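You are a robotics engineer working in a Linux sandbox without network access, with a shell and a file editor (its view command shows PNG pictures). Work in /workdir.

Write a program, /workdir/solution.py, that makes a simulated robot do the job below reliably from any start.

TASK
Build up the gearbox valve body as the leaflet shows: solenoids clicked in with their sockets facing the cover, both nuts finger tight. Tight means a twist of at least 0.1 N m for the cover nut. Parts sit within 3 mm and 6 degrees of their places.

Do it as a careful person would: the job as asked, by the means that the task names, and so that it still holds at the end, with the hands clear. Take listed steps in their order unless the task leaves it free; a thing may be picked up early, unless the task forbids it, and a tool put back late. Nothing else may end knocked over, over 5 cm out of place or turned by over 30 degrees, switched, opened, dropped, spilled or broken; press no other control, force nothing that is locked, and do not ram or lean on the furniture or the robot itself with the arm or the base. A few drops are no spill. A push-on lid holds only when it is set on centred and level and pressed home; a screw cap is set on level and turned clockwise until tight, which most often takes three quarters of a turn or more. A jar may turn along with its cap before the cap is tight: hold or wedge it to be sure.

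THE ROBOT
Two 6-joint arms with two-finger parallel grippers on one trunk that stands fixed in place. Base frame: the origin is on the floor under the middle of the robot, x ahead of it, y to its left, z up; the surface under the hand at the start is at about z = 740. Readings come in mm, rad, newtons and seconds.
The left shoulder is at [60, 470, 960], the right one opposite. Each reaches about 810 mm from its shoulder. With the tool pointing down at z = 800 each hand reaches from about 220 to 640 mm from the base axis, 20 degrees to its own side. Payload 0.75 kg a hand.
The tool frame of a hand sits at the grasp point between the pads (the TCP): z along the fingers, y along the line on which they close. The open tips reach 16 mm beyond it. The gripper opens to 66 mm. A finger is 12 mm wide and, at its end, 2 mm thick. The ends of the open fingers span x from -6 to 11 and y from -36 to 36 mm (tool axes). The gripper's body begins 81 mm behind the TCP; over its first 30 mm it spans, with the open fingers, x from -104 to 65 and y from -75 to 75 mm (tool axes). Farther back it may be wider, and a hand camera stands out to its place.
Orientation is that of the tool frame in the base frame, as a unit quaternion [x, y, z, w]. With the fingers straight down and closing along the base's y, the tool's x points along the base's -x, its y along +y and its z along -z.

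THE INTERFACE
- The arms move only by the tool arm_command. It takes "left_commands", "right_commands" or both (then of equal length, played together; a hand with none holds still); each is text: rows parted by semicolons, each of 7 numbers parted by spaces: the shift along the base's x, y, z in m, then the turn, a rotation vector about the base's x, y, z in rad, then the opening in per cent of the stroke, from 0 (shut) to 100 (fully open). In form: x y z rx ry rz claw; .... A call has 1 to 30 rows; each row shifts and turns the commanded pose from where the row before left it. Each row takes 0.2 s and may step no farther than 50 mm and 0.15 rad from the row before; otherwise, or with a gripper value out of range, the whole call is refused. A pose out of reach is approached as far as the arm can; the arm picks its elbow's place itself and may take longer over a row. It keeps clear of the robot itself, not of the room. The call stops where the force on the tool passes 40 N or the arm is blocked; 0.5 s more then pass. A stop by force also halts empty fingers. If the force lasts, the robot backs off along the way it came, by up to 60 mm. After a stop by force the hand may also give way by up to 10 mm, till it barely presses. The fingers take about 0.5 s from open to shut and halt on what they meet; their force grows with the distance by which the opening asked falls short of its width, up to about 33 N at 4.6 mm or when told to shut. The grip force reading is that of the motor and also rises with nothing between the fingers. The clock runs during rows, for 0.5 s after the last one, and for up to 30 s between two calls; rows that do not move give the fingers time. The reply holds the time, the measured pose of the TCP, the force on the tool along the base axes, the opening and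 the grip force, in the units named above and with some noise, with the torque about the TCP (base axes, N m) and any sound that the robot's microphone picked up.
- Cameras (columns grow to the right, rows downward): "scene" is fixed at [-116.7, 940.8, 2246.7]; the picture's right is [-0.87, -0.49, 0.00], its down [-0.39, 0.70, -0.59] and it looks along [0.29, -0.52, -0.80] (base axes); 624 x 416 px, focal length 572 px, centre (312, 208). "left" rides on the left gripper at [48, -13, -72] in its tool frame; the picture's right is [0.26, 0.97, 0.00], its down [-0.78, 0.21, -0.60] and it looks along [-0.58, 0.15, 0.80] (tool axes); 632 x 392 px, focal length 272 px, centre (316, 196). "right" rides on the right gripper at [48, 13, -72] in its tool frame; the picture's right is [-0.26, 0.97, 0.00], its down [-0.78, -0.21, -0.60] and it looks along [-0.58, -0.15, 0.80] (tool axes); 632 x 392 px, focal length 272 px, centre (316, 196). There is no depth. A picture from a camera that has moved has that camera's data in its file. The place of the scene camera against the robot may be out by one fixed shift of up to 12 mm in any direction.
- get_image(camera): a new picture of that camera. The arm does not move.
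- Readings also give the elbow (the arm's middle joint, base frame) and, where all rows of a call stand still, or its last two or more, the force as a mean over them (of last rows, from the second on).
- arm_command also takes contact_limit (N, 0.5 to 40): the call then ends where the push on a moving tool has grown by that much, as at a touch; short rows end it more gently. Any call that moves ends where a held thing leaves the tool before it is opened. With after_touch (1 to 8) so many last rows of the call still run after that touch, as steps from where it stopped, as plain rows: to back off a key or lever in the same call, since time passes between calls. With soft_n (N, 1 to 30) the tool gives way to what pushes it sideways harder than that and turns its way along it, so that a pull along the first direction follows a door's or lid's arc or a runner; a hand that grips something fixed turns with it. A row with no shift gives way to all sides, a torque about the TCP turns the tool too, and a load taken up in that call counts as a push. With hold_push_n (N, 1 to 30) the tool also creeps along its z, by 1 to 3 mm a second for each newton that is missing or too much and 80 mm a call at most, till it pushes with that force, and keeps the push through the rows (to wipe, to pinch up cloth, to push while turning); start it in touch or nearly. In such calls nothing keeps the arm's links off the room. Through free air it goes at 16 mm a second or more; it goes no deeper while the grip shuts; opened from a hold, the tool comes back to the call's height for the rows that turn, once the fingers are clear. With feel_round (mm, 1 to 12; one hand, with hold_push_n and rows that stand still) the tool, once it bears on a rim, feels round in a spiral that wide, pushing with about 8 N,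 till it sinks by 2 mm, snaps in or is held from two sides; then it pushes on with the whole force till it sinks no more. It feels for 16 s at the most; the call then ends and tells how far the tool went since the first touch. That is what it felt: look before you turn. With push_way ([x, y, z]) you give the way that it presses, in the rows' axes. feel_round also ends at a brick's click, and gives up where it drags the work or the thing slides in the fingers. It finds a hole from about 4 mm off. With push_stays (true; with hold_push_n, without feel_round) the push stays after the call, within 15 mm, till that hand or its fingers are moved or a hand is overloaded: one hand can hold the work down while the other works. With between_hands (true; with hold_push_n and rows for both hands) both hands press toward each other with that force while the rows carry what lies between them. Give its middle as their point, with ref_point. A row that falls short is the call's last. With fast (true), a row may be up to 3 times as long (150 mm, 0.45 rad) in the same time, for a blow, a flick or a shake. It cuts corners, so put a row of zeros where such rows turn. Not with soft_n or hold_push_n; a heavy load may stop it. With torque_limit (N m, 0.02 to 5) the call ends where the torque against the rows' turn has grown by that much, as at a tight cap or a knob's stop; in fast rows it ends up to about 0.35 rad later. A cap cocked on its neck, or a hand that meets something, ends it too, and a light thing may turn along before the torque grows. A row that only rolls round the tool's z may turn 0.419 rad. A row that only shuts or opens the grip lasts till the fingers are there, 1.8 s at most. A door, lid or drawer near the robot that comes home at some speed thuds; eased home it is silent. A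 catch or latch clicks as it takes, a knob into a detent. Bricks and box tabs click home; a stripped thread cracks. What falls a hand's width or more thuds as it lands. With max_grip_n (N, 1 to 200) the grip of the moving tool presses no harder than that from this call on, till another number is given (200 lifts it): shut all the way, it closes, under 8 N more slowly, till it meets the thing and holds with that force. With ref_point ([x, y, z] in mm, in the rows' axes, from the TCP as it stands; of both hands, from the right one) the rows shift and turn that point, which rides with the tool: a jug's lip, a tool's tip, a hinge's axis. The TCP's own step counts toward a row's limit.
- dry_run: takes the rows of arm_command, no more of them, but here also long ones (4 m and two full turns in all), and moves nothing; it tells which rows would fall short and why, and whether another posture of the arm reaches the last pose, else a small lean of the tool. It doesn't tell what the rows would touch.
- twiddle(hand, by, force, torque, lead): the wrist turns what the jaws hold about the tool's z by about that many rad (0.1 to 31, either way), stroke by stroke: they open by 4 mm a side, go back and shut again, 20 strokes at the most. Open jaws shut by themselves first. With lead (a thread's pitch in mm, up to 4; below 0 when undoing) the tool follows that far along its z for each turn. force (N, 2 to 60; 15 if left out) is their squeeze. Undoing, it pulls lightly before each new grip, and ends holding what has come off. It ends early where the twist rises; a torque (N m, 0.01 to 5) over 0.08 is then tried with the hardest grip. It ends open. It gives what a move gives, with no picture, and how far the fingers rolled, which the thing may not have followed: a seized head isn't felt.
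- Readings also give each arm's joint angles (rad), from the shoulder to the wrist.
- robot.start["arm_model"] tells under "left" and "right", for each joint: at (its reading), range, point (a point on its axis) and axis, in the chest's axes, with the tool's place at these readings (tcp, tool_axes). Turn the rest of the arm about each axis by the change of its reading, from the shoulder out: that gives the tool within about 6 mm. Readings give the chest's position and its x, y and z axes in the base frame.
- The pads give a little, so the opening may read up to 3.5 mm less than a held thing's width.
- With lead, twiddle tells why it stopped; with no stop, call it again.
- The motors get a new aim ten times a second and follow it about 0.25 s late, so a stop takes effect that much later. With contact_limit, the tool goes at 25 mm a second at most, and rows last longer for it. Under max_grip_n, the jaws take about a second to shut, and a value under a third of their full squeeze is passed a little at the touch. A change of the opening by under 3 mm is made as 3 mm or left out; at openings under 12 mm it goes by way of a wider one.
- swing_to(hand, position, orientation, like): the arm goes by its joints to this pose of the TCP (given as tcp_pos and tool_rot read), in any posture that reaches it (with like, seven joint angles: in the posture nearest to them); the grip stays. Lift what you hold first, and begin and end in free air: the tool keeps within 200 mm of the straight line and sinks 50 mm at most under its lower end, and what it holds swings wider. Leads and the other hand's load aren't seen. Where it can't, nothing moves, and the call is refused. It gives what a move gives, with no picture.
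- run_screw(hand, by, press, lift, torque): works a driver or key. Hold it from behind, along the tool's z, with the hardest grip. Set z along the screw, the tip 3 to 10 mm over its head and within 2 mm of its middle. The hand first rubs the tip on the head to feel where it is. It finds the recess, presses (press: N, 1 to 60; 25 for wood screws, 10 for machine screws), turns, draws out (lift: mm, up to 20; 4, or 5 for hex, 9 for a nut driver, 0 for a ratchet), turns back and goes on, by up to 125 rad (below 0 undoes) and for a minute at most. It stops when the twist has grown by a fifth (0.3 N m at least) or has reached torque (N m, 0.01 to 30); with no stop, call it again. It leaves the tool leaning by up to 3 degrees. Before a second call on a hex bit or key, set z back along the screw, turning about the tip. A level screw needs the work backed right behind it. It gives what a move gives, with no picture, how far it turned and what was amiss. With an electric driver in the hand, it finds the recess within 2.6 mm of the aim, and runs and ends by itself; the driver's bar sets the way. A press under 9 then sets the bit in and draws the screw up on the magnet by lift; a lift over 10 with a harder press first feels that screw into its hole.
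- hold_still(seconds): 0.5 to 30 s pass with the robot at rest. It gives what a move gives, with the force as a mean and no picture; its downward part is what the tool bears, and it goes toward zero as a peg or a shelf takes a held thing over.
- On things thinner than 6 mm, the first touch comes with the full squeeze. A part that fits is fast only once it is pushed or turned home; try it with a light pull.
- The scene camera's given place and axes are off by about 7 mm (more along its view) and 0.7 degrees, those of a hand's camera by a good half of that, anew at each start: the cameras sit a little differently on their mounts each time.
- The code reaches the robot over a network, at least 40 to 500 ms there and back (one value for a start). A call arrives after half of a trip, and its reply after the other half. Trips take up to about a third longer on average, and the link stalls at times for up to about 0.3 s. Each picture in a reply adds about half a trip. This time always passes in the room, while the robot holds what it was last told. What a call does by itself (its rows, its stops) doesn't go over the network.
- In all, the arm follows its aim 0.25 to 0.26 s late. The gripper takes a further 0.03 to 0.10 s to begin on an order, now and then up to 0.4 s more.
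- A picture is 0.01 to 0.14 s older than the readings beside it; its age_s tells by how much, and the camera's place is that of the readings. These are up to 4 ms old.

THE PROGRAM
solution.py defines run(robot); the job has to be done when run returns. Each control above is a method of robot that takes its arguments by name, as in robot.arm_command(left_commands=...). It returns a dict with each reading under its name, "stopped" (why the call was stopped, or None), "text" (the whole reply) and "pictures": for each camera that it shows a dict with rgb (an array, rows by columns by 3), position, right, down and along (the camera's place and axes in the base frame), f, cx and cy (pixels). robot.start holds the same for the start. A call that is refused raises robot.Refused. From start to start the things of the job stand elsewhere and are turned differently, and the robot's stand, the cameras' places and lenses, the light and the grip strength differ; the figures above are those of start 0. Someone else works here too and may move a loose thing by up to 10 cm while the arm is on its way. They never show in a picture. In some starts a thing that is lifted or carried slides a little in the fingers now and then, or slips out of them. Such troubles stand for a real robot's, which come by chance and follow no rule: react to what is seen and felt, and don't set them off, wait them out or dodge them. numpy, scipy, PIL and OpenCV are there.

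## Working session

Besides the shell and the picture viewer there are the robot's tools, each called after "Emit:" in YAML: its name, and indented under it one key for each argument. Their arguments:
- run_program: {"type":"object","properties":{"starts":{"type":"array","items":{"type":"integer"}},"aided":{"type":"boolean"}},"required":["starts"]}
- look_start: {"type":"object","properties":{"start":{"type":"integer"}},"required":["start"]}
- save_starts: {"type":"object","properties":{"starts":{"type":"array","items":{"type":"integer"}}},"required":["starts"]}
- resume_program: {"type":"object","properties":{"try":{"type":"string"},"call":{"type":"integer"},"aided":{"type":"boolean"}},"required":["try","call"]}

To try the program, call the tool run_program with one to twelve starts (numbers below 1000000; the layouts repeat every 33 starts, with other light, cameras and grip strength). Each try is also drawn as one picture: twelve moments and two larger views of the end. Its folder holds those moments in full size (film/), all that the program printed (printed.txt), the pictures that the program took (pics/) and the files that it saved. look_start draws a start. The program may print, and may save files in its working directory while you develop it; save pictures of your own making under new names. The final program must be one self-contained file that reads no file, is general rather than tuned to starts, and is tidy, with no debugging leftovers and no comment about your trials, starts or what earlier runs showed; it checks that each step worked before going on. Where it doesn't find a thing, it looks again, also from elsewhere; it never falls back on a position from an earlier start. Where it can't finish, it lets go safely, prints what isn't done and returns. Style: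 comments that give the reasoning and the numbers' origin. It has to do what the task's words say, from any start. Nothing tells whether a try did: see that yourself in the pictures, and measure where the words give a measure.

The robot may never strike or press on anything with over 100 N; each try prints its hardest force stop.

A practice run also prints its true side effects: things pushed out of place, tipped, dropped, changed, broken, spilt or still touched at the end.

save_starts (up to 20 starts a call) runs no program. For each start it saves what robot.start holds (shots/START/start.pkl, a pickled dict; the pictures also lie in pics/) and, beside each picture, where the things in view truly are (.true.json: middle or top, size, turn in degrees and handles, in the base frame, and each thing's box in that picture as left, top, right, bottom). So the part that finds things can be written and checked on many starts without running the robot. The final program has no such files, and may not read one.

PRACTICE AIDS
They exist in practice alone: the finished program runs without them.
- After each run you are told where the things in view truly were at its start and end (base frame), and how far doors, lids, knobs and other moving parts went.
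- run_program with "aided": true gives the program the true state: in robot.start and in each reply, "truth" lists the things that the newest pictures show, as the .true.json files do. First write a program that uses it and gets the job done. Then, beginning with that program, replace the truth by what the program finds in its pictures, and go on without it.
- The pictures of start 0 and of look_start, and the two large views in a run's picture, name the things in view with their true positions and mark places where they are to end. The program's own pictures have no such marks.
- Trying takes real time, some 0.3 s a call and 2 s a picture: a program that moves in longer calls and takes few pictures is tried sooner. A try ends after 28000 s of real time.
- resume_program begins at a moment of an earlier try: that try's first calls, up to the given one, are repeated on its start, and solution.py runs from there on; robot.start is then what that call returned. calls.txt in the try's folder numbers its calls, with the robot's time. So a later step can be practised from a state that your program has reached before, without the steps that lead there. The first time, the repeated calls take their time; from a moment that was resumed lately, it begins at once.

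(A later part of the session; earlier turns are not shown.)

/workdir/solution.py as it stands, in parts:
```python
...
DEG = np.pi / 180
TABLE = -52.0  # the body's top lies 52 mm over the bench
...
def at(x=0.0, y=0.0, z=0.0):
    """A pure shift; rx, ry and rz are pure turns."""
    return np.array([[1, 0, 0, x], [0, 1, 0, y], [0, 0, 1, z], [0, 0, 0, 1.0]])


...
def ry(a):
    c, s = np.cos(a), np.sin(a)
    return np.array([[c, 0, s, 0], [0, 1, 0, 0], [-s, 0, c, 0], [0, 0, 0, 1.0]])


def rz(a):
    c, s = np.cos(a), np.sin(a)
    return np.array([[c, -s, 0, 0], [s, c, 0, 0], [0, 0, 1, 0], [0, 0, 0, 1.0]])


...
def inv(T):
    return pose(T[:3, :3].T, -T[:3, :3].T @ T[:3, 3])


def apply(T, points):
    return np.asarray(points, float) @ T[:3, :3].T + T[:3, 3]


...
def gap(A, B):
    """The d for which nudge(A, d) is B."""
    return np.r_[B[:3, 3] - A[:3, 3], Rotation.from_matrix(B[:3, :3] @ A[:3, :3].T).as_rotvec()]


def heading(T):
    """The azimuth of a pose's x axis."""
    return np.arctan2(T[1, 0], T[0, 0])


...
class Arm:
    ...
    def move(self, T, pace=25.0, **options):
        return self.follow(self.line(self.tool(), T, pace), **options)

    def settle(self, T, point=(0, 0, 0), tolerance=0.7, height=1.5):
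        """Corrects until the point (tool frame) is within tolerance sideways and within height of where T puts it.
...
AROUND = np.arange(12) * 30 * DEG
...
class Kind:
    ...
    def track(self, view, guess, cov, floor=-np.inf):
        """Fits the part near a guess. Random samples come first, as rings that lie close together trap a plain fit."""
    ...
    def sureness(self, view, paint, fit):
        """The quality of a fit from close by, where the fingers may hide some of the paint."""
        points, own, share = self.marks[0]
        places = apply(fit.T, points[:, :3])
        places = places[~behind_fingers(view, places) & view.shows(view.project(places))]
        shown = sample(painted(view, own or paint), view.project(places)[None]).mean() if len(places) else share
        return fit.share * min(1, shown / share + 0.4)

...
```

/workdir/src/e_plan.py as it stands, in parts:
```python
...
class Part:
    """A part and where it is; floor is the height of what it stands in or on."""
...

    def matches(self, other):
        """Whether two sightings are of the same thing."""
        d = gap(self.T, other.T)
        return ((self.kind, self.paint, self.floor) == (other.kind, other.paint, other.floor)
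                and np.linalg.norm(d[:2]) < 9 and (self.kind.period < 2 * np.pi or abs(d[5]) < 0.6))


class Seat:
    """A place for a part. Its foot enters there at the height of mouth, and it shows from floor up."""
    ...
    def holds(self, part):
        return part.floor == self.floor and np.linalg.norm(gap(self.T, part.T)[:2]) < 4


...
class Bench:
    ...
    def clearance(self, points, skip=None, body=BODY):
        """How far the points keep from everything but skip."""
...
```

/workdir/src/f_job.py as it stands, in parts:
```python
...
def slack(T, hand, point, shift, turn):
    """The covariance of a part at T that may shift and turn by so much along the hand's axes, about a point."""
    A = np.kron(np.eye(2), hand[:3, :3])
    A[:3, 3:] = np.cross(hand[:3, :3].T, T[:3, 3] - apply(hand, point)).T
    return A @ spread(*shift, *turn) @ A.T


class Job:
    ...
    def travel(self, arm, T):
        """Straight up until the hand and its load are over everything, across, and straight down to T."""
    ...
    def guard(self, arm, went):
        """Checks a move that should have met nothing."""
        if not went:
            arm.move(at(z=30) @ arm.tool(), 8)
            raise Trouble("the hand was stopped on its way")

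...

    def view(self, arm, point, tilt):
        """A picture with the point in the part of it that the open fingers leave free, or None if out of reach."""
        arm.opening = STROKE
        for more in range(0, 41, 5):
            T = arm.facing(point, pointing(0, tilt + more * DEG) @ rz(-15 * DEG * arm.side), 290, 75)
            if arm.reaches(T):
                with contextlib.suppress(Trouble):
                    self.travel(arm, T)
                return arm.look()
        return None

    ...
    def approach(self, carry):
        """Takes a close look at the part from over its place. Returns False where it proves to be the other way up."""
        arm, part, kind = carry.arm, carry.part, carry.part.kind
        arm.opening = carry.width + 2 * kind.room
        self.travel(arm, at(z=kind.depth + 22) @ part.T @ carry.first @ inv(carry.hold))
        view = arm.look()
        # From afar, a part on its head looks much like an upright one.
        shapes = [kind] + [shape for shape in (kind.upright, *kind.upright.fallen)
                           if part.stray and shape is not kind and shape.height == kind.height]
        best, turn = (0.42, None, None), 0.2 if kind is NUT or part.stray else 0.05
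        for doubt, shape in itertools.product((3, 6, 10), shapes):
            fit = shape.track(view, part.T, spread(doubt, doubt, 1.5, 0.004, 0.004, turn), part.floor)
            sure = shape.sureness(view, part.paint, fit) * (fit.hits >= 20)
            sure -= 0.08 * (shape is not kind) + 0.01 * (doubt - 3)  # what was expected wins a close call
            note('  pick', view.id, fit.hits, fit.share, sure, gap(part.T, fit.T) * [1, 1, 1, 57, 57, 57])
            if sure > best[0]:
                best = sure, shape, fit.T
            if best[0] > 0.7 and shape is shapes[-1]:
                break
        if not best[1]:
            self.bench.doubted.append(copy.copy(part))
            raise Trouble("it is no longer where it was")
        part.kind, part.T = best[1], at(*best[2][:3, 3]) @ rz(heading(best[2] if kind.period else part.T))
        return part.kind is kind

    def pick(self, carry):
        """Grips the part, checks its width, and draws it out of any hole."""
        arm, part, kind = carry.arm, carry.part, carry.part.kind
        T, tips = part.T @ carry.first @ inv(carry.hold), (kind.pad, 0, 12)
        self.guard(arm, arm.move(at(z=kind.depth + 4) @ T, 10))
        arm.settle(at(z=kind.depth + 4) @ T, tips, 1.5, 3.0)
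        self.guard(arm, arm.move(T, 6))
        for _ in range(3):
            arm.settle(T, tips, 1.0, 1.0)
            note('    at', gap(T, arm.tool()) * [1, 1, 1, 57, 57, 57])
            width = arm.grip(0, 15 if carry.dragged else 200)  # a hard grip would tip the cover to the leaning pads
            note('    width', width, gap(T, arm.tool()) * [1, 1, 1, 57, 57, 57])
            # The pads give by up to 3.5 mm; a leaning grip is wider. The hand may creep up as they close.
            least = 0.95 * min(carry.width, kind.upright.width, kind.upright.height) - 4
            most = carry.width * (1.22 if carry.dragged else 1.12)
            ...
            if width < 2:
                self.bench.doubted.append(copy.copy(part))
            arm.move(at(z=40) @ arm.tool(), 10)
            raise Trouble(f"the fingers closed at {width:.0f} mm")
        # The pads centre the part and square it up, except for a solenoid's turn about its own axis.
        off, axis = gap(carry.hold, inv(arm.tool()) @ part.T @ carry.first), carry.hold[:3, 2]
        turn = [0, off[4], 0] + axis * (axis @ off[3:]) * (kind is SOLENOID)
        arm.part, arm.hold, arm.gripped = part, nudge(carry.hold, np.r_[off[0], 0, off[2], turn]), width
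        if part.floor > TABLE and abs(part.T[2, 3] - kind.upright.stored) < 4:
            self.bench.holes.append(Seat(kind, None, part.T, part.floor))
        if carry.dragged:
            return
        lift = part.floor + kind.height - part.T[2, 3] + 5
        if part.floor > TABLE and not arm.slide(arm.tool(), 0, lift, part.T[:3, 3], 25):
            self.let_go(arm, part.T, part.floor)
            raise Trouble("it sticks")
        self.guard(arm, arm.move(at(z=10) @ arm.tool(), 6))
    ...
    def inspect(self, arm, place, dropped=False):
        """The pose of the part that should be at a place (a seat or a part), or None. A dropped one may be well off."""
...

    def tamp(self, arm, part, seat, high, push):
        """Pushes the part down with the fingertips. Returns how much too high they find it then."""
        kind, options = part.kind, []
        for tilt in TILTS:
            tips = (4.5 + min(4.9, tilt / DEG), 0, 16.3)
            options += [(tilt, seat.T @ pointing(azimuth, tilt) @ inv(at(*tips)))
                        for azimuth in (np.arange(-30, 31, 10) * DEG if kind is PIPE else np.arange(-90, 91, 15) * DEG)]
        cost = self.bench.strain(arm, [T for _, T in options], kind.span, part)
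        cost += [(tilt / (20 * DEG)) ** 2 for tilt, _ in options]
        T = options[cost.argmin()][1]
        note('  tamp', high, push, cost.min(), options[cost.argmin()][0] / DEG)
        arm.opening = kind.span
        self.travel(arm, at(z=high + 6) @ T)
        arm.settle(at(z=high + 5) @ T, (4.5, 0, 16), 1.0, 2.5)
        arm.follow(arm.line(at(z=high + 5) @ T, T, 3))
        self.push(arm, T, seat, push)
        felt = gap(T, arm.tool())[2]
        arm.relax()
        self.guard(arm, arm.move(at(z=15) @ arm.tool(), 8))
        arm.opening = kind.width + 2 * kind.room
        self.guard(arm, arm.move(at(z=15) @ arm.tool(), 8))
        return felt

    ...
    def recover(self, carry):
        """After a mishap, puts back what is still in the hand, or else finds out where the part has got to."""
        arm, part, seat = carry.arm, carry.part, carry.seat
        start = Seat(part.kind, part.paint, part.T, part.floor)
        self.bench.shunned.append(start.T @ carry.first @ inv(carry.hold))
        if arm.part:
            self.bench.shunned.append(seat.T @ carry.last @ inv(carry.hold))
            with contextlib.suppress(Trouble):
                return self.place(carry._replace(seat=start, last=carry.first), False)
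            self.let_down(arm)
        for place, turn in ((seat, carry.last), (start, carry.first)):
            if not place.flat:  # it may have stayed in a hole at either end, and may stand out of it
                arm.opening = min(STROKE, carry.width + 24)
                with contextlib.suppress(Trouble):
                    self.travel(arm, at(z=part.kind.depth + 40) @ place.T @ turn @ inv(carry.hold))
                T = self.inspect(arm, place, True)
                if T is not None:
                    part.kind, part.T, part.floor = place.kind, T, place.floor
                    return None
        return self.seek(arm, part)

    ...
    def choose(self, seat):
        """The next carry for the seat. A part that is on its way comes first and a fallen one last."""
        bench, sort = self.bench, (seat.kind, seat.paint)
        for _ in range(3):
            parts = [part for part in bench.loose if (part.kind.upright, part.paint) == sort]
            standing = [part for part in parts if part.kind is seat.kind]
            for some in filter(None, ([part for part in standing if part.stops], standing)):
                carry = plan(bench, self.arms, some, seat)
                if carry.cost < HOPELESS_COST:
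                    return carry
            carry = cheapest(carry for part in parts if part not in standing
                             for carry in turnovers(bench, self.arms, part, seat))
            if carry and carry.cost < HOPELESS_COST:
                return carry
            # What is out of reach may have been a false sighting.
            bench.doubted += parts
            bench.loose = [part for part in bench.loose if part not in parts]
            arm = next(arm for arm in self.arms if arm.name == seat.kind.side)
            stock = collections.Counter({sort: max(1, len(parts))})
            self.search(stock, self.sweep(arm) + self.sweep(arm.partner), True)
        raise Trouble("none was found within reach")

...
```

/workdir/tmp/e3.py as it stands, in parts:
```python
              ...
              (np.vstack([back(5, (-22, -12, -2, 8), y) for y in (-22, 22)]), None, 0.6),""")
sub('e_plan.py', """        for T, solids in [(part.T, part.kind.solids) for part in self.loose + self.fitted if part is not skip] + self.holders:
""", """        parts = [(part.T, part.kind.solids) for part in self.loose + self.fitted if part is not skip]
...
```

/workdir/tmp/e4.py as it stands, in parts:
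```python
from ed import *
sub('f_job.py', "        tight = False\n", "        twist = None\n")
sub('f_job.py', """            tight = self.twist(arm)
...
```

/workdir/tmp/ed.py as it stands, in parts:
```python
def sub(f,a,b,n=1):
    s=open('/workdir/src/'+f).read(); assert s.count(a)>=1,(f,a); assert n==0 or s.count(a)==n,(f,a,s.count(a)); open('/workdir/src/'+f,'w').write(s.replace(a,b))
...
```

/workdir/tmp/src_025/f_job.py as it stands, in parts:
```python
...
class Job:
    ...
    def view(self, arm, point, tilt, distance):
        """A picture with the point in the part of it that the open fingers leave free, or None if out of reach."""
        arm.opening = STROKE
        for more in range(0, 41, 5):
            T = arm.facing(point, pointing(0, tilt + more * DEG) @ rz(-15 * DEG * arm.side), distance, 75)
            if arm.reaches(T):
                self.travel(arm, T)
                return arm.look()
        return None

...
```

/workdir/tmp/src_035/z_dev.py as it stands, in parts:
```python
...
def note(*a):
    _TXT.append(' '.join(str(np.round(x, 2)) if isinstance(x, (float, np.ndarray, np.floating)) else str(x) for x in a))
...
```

View /workdir/tmp/a.png

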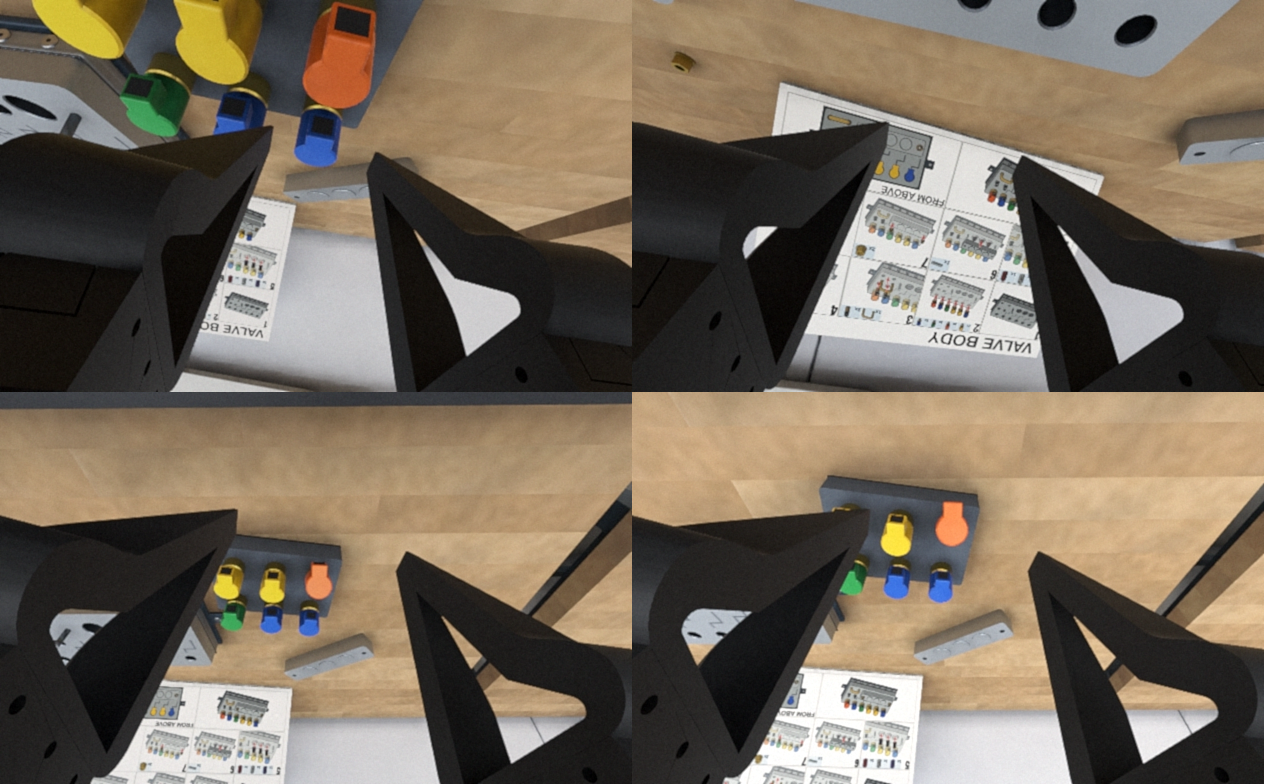

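View /workdir/runs/037_start85/pics/095_left.png

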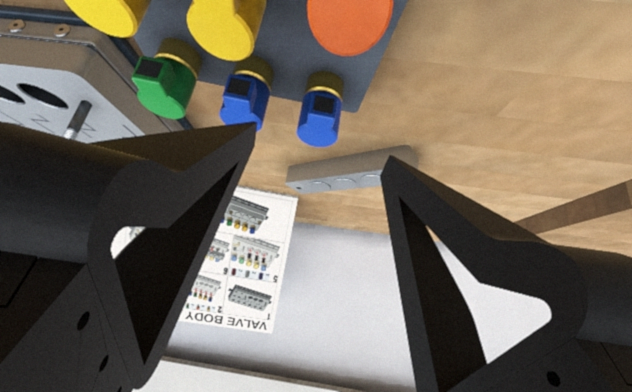

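```bash
cd /workdir/tmp; rm -rf src_037; cp -r ../src src_037; cp ../solution.py solution_037.py; cat > e5.py <<'E'
from ed import *
sub('e_plan.py', '''    def matches(self, other):
''', '''    def leans(self):
        """Whether it has toppled with its foot still in a hole, where it jams at 6 to 45 degrees."""
        return self.floor > TABLE and 0.7 < self.T[2, 2] < 0.995

    def stand(self):
        """The seat that it stands in or on."""
        T = self.T
        if self.leans():
            length = (T[2, 3] - self.floor) / T[2, 2]
            T = at(*apply(T, (0, 0, -length))) @ at(z=length) @ rz(heading(T))
        return Seat(self.kind, self.paint, T, self.floor)

    def matches(self, other):
''')
sub('f_job.py', "    def view(self, arm, point, tilt):", "    def view(self, arm, point, tilt, distance=290):")
sub('f_job.py', "rz(-15 * DEG * arm.side), 290, 75)", "rz(-15 * DEG * arm.side), distance, 75)")
sub('f_job.py', "self.travel(arm, at(z=kind.depth + 22) @ part.T @ carry.first", "self.travel(arm, part.T @ at(z=kind.depth + 22) @ carry.first")
sub('f_job.py', """        part.kind, part.T = best[1], at(*best[2][:3, 3]) @ rz(heading(best[2] if kind.period else part.T))
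""", """        _, part.kind, T = best
        part.T = T if part.leans() else at(*T[:3, 3]) @ rz(heading(T if kind.period else part.T))
""")
sub('f_job.py', """        T, tips = part.T @ carry.first @ inv(carry.hold), (kind.pad, 0, 12)
        self.guard(arm, arm.move(at(z=kind.depth + 4) @ T, 10))
        arm.settle(at(z=kind.depth + 4) @ T, tips, 1.5, 3.0)
""", """        T, over = (part.T @ at(z=high) @ carry.first @ inv(carry.hold) for high in (0, kind.depth + 4))
        tips = (kind.pad, 0, 12)
        self.guard(arm, arm.move(over, 10))
        arm.settle(over, tips, 1.5, 3.0)
""")
sub('f_job.py', "        if part.floor > TABLE and abs(part.T[2, 3] - kind.upright.stored) < 4:", "        if part.floor > TABLE and not part.leans() and abs(part.T[2, 3] - kind.upright.stored) < 4:")
sub('f_job.py', '''    def tamp(self, arm, part, seat, high, push):
''', '''    def find_leaning(self, arm, part, seat):
        """The pose of the part if it has toppled with its foot in the seat's hole, else None."""
        kind, mouth = seat.kind, at(*seat.T[:2, 3], seat.mouth)
        # Only a tall part topples like that.
        view = kind.height > 1.5 * kind.width and self.view(arm, apply(mouth, (0, 0, kind.height / 2)), 0, 200)
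        best = (0.65, None)
        for azimuth, tilt in itertools.product(AROUND, (12 * DEG, 24 * DEG)) if view else ():
            # With 2 mm of play, a foot that is 8 mm deep jams at about 25 degrees.
            T = mouth @ rz(azimuth) @ ry(tilt) @ rz(heading(seat.T) - azimuth) @ at(z=kind.height - 8)
            fit = kind.track(view, T, slack(T, mouth, (0, 0, 0), (0.8, 0.8, 3), (0.08, 0.08, 0.2)), seat.floor)
            sure = kind.sureness(view, part.paint, fit) * (fit.hits >= 20)
            neighbour = self.bench.clearance(apply(fit.T, [(0, 0, -10)]), part)[0] < 3
            doubted = any(map(Part(kind, part.paint, fit.T, seat.floor).matches, self.bench.doubted))
            if sure > best[0] and not neighbour and not doubted:
                best = sure, fit.T
        note('    leaning', view and view.id, best[0], best[1] is not None and gap(seat.T, best[1]) * [1, 1, 1, 57, 57, 57])
        return best[1]

    def tamp(self, arm, part, seat, high, push):
''')
sub('f_job.py', """        start = Seat(part.kind, part.paint, part.T, part.floor)
        self.bench.shunned.append(start.T @""", """        start = part.stand()
        self.bench.shunned.append(part.T @""")
sub('f_job.py', """                T = self.inspect(arm, place, True)
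                if T is not None:
""", """                T = self.inspect(arm, place, True)
                if T is None:
                    T = self.find_leaning(arm, part, place)
                if T is not None:
""")
sub('f_job.py', """            for some in filter(None, ([part for part in standing if part.stops], standing)):
""", """            begun = [part for part in standing if part.stops or part.leans() or seat.holds(part)]
            for some in filter(None, (begun, standing)):
""")
E
python3 e5.py; cat ../src/xd.py; cat ../src/xs.py | head -50
```

```text
def run(robot):
    job = Job(robot)
    arm = job.arms[1]; left = job.arms[0]
    left.swing(left.rest)
    import re
    for y in (-250, -180, -120, -60, 0, 60):
        for z in (780, 900, 1020):
            for az, tilt in ((0, 0), (90, 0), (180, 0), (0, 45), (180, -40)):
                T = at(400, y, z) @ pointing(az * DEG, tilt * DEG)
                now = arm.chain(arm.q)
                d = gap(now, T)
                if (az, tilt) != (0, 0):
                    pass
                rows = [np.r_[d[:3] / 1000, d[3:], 100]] + [np.r_[-0.01, 0, 0, 0, 0, 0, 100]] * 29
                try:
                    r = robot.dry_run(right_commands=";".join(" ".join(f"{v:.6f}" for v in row) for row in rows))
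                    note(y, z, az, tilt, r['text'][:600].replace('\n', ' | '))
                except robot.Refused as e: note(y, z, az, tilt, 'refused', e)
def tumble(job, part, rng):
    bench = job.bench; kind = part.kind; arm = job.arms[kind.side == 'right']
    cost, turns = bench.grips(arm, part, part.T, kind.room)
    carry = best_carry(arm, part, part.T, Seat(kind, part.paint, at(), TABLE), (cost, turns), (0 * turns, turns))
    if not carry.cost < 15: return
    try:
        job.approach(carry); job.pick(carry)
        for _ in range(3000):
            p = part.T[:3, 3] + rng.uniform(-110, 110, 3) if rng.random() < 0.8 else np.array([rng.uniform(-170, -100), rng.uniform(-130, 100), 0])
            T = at(p[0], p[1], TABLE + kind.height + rng.uniform(15, 50)) @ rz(rng.uniform(-1, 1)) @ pointing(0, carry.grip[1] * DEG + rng.uniform(-0.6, 0.6), rng.uniform(-.4, .4))
            if p[0] < -170 or bench.clearance(apply(T @ arm.hold, kind.points), part).min() < 8: continue
            if bench.strain(arm, [T], kind.width + 20, part)[0] < 3: break
        else: note('no drop'); return
        job.travel(arm, T)
        arm.part = None; arm.grip(kind.width + 20); note('dropped', kind.name, p)
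        part.T = at(p[0], p[1], TABLE); arm.move(at(z=30) @ arm.tool())
    except Trouble as t: note('ASTRAY', t)
    job.seek(arm, part)

def run(robot):
    job = Job(robot); bench = job.bench
    job.prepare()
    LOG.append(('bench', [(p.kind.name, p.paint, p.T, p.floor) for p in job.bench.loose], job.bench.holders, [a.errors.copy() for a in job.arms]))
    rng = np.random.default_rng(int(abs(robot.start['left_tcp_pos'][0]) * 10))
    for seat in SEATS:
        parts = [p for p in bench.loose if (p.kind, p.paint) == (seat.kind, seat.paint)]
        try:
            if seat.kind in DROP:
                others = parts[1:]
                tumble(job, parts[0], rng)
                hide = [p for p in others if p in bench.loose]
                for p in hide: p.paint = 'hidden'
                try: job.fit(seat)
                finally:
                    for p in hide: p.paint = seat.paint
            else: job.fit(seat)
            print(seat.kind.name, seat.paint, 'ok')
        except Trouble as t: print(seat.kind.name, seat.paint, t); note('FAILED', t)
    for arm in job.arms: job.park(arm)
SEATS = [LEAFLET[0], LEAFLET[2], LEAFLET[8]]; DROP = (SOLENOID, PIPE)
```

```bash
cd /workdir; md5sum solution.py tmp/solution_037.py; ls; ls src tmp | head -120; cat tmp/build.sh; wc -l src/*.py solution.py
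```

```text
ac7c29766cece0cefc445fb60842e294  solution.py
ac7c29766cece0cefc445fb60842e294  tmp/solution_037.py
pics
runs
shots
solution.py
src
start0
tmp
src:
a_geom.py
b_vision.py
c_arm.py
d_parts.py
e_plan.py
f_job.py
x1.py
x2.py
x3.py
x4.py
x5.py
x6.py
x7.py
x8.py
x9.py
xa.py
xb.py
xc.py
xd.py
xq.py
xr.py
xs.py
z_dev.py

tmp:
V.pkl
V2.pkl
V3.pkl
V4.pkl
V5.pkl
a.png
a16.py
a17.py
a18.py
a19.py
a20.py
a21.py
a22.py
a23.py
a24.py
a25.py
a26.py
a27.py
a28.py
a29.py
a30.py
a31.py
a32.py
a33.py
a34.py
an1.py
an10.py
an11.py
an12.py
an13.py
an14.py
an15.py
an2.py
an3.py
an4.py
an5.py
an6.py
an7.py
an8.py
an9.py
b.png
b1.py
b2.py
b3.py
b4.py
b5.py
b6.py
b7.py
b8.py
b9.py
ba.py
ba2.py
build.sh
by.pkl
c.png
d.py
det.py
e1.py
e2.py
e3.py
e4.py
e5.py
ed.py
ex.py
ex2.py
f1.py
f2.py
f3.py
final.py
final_before.py
final_mid.py
final_solution.py
fing.pkl
fing2.pkl
fp.py
g.py
hb.py
j.py
k1.py
k10.py
k11.py
k12.py
k2.py
k3.py
k4.py
k5.py
k6.py
k7.py
k8.py
k9.py
kin.py
m.py
n.sh
norm.py
#!/bin/bash
cd /workdir/src; cat [a-h]_*.py $1 z_dev.py > ../solution.py; python3 -m py_compile ../solution.py; rm -rf ../__pycache__
   101 src/a_geom.py
   196 src/b_vision.py
   335 src/c_arm.py
   390 src/d_parts.py
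   307 src/e_plan.py
   605 src/f_job.py
    41 src/x1.py
    44 src/x2.py
    58 src/x3.py
    53 src/x4.py
    20 src/x5.py
    12 src/x6.py
    19 src/x7.py
    21 src/x8.py
     6 src/x9.py
    36 src/xa.py
    35 src/xb.py
    54 src/xc.py
    18 src/xd.py
     9 src/xq.py
     5 src/xr.py
    40 src/xs.py
    35 src/z_dev.py
  1887 solution.py
  4327 total
```

```bash
cd /workdir; diff -ru tmp/src_037 src | head -400
```

```text
diff -ru tmp/src_037/e_plan.py src/e_plan.py
--- tmp/src_037/e_plan.py	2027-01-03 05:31:06.757088532 +0000
+++ src/e_plan.py	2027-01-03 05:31:06.777502122 +0000
@@ -10,6 +10,18 @@
         self.score, self.merit, self.view = 0.0, 0.0, None  # of all sightings together; of the best one; the last one
         self.stops, self.stray = 0, False  # how often it has been set down on the way; whether it may have fallen
 
+    def leans(self):
+        """Whether it has toppled with its foot still in a hole, where it jams at 6 to 45 degrees."""
+        return self.floor > TABLE and 0.7 < self.T[2, 2] < 0.995
+
+    def stand(self):
+        """The seat that it stands in or on."""
+        T = self.T
+        if self.leans():
+            length = (T[2, 3] - self.floor) / T[2, 2]
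+            T = at(*apply(T, (0, 0, -length))) @ at(z=length) @ rz(heading(T))
+        return Seat(self.kind, self.paint, T, self.floor)
+
     def matches(self, other):
         """Whether two sightings are of the same thing."""
         d = gap(self.T, other.T)
diff -ru tmp/src_037/f_job.py src/f_job.py
--- tmp/src_037/f_job.py	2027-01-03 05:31:06.756975022 +0000
+++ src/f_job.py	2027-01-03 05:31:06.780630117 +0000
@@ -86,11 +86,11 @@
             raise Trouble("the valve body was not seen")
         arm.learn_tint(views)
 
-    def view(self, arm, point, tilt):
+    def view(self, arm, point, tilt, distance=290):
         """A picture with the point in the part of it that the open fingers leave free, or None if out of reach."""
         arm.opening = STROKE
         for more in range(0, 41, 5):
-            T = arm.facing(point, pointing(0, tilt + more * DEG) @ rz(-15 * DEG * arm.side), 290, 75)
+            T = arm.facing(point, pointing(0, tilt + more * DEG) @ rz(-15 * DEG * arm.side), distance, 75)
             if arm.reaches(T):
                 with contextlib.suppress(Trouble):
                     self.travel(arm, T)
@@ -174,7 +174,7 @@
         """Takes a close look at the part from over its place. Returns False where it proves to be the other way up."""
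         arm, part, kind = carry.arm, carry.part, carry.part.kind
         arm.opening = carry.width + 2 * kind.room
-        self.travel(arm, at(z=kind.depth + 22) @ part.T @ carry.first @ inv(carry.hold))
+        self.travel(arm, part.T @ at(z=kind.depth + 22) @ carry.first @ inv(carry.hold))
         view = arm.look()
         # From afar, a part on its head looks much like an upright one.
         shapes = [kind] + [shape for shape in (kind.upright, *kind.upright.fallen)
@@ -192,15 +192,17 @@
         if not best[1]:
             self.bench.doubted.append(copy.copy(part))
             raise Trouble("it is no longer where it was")
-        part.kind, part.T = best[1], at(*best[2][:3, 3]) @ rz(heading(best[2] if kind.period else part.T))
+        _, part.kind, T = best
+        part.T = T if part.leans() else at(*T[:3, 3]) @ rz(heading(T if kind.period else part.T))
         return part.kind is kind
 
     def pick(self, carry):
         """Grips the part, checks its width, and draws it out of any hole."""
         arm, part, kind = carry.arm, carry.part, carry.part.kind
-        T, tips = part.T @ carry.first @ inv(carry.hold), (kind.pad, 0, 12)
-        self.guard(arm, arm.move(at(z=kind.depth + 4) @ T, 10))
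-        arm.settle(at(z=kind.depth + 4) @ T, tips, 1.5, 3.0)
+        T, over = (part.T @ at(z=high) @ carry.first @ inv(carry.hold) for high in (0, kind.depth + 4))
+        tips = (kind.pad, 0, 12)
+        self.guard(arm, arm.move(over, 10))
+        arm.settle(over, tips, 1.5, 3.0)
         self.guard(arm, arm.move(T, 6))
         for _ in range(3):
             arm.settle(T, tips, 1.0, 1.0)
@@ -222,7 +224,7 @@
         off, axis = gap(carry.hold, inv(arm.tool()) @ part.T @ carry.first), carry.hold[:3, 2]
         turn = [0, off[4], 0] + axis * (axis @ off[3:]) * (kind is SOLENOID)
         arm.part, arm.hold, arm.gripped = part, nudge(carry.hold, np.r_[off[0], 0, off[2], turn]), width
-        if part.floor > TABLE and abs(part.T[2, 3] - kind.upright.stored) < 4:
+        if part.floor > TABLE and not part.leans() and abs(part.T[2, 3] - kind.upright.stored) < 4:
             self.bench.holes.append(Seat(kind, None, part.T, part.floor))
         if carry.dragged:
             return
@@ -355,6 +357,24 @@
         note('    misfit', view.id, fit.hits, fit.share, np.array(sure), gap(T, fit.T) * [1, 1, 1, 57, 57, 57], np.sqrt(fit.cov[2, 2]))
         return at(*fit.T[:3, 3]) @ rz(heading(fit.T if kind.period else T)) if max(sure) > 0.4 + 0.1 * dropped else None
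 
+    def find_leaning(self, arm, part, seat):
+        """The pose of the part if it has toppled with its foot in the seat's hole, else None."""
+        kind, mouth = seat.kind, at(*seat.T[:2, 3], seat.mouth)
+        # Only a tall part topples like that.
+        view = kind.height > 1.5 * kind.width and self.view(arm, apply(mouth, (0, 0, kind.height / 2)), 0, 200)
+        best = (0.65, None)
+        for azimuth, tilt in itertools.product(AROUND, (12 * DEG, 24 * DEG)) if view else ():
+            # With 2 mm of play, a foot that is 8 mm deep jams at about 25 degrees.
+            T = mouth @ rz(azimuth) @ ry(tilt) @ rz(heading(seat.T) - azimuth) @ at(z=kind.height - 8)
+            fit = kind.track(view, T, slack(T, mouth, (0, 0, 0), (0.8, 0.8, 3), (0.08, 0.08, 0.2)), seat.floor)
+            sure = kind.sureness(view, part.paint, fit) * (fit.hits >= 20)
+            neighbour = self.bench.clearance(apply(fit.T, [(0, 0, -10)]), part)[0] < 3
+            doubted = any(map(Part(kind, part.paint, fit.T, seat.floor).matches, self.bench.doubted))
+            if sure > best[0] and not neighbour and not doubted:
+                best = sure, fit.T
+        note('    leaning', view and view.id, best[0], best[1] is not None and gap(seat.T, best[1]) * [1, 1, 1, 57, 57, 57])
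+        return best[1]
+
     def tamp(self, arm, part, seat, high, push):
         """Pushes the part down with the fingertips. Returns how much too high they find it then."""
         kind, options = part.kind, []
@@ -482,8 +502,8 @@
     def recover(self, carry):
         """After a mishap, puts back what is still in the hand, or else finds out where the part has got to."""
         arm, part, seat = carry.arm, carry.part, carry.seat
-        start = Seat(part.kind, part.paint, part.T, part.floor)
-        self.bench.shunned.append(start.T @ carry.first @ inv(carry.hold))
+        start = part.stand()
+        self.bench.shunned.append(part.T @ carry.first @ inv(carry.hold))
         if arm.part:
             self.bench.shunned.append(seat.T @ carry.last @ inv(carry.hold))
             with contextlib.suppress(Trouble):
@@ -495,6 +515,8 @@
                 with contextlib.suppress(Trouble):
                     self.travel(arm, at(z=part.kind.depth + 40) @ place.T @ turn @ inv(carry.hold))
                 T = self.inspect(arm, place, True)
+                if T is None:
+                    T = self.find_leaning(arm, part, place)
                 if T is not None:
                     part.kind, part.T, part.floor = place.kind, T, place.floor
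                     return None
@@ -514,7 +536,8 @@
         for _ in range(3):
             parts = [part for part in bench.loose if (part.kind.upright, part.paint) == sort]
             standing = [part for part in parts if part.kind is seat.kind]
-            for some in filter(None, ([part for part in standing if part.stops], standing)):
+            begun = [part for part in standing if part.stops or part.leans() or seat.holds(part)]
+            for some in filter(None, (begun, standing)):
                 carry = plan(bench, self.arms, some, seat)
                 if carry.cost < HOPELESS_COST:
                     return carry
```

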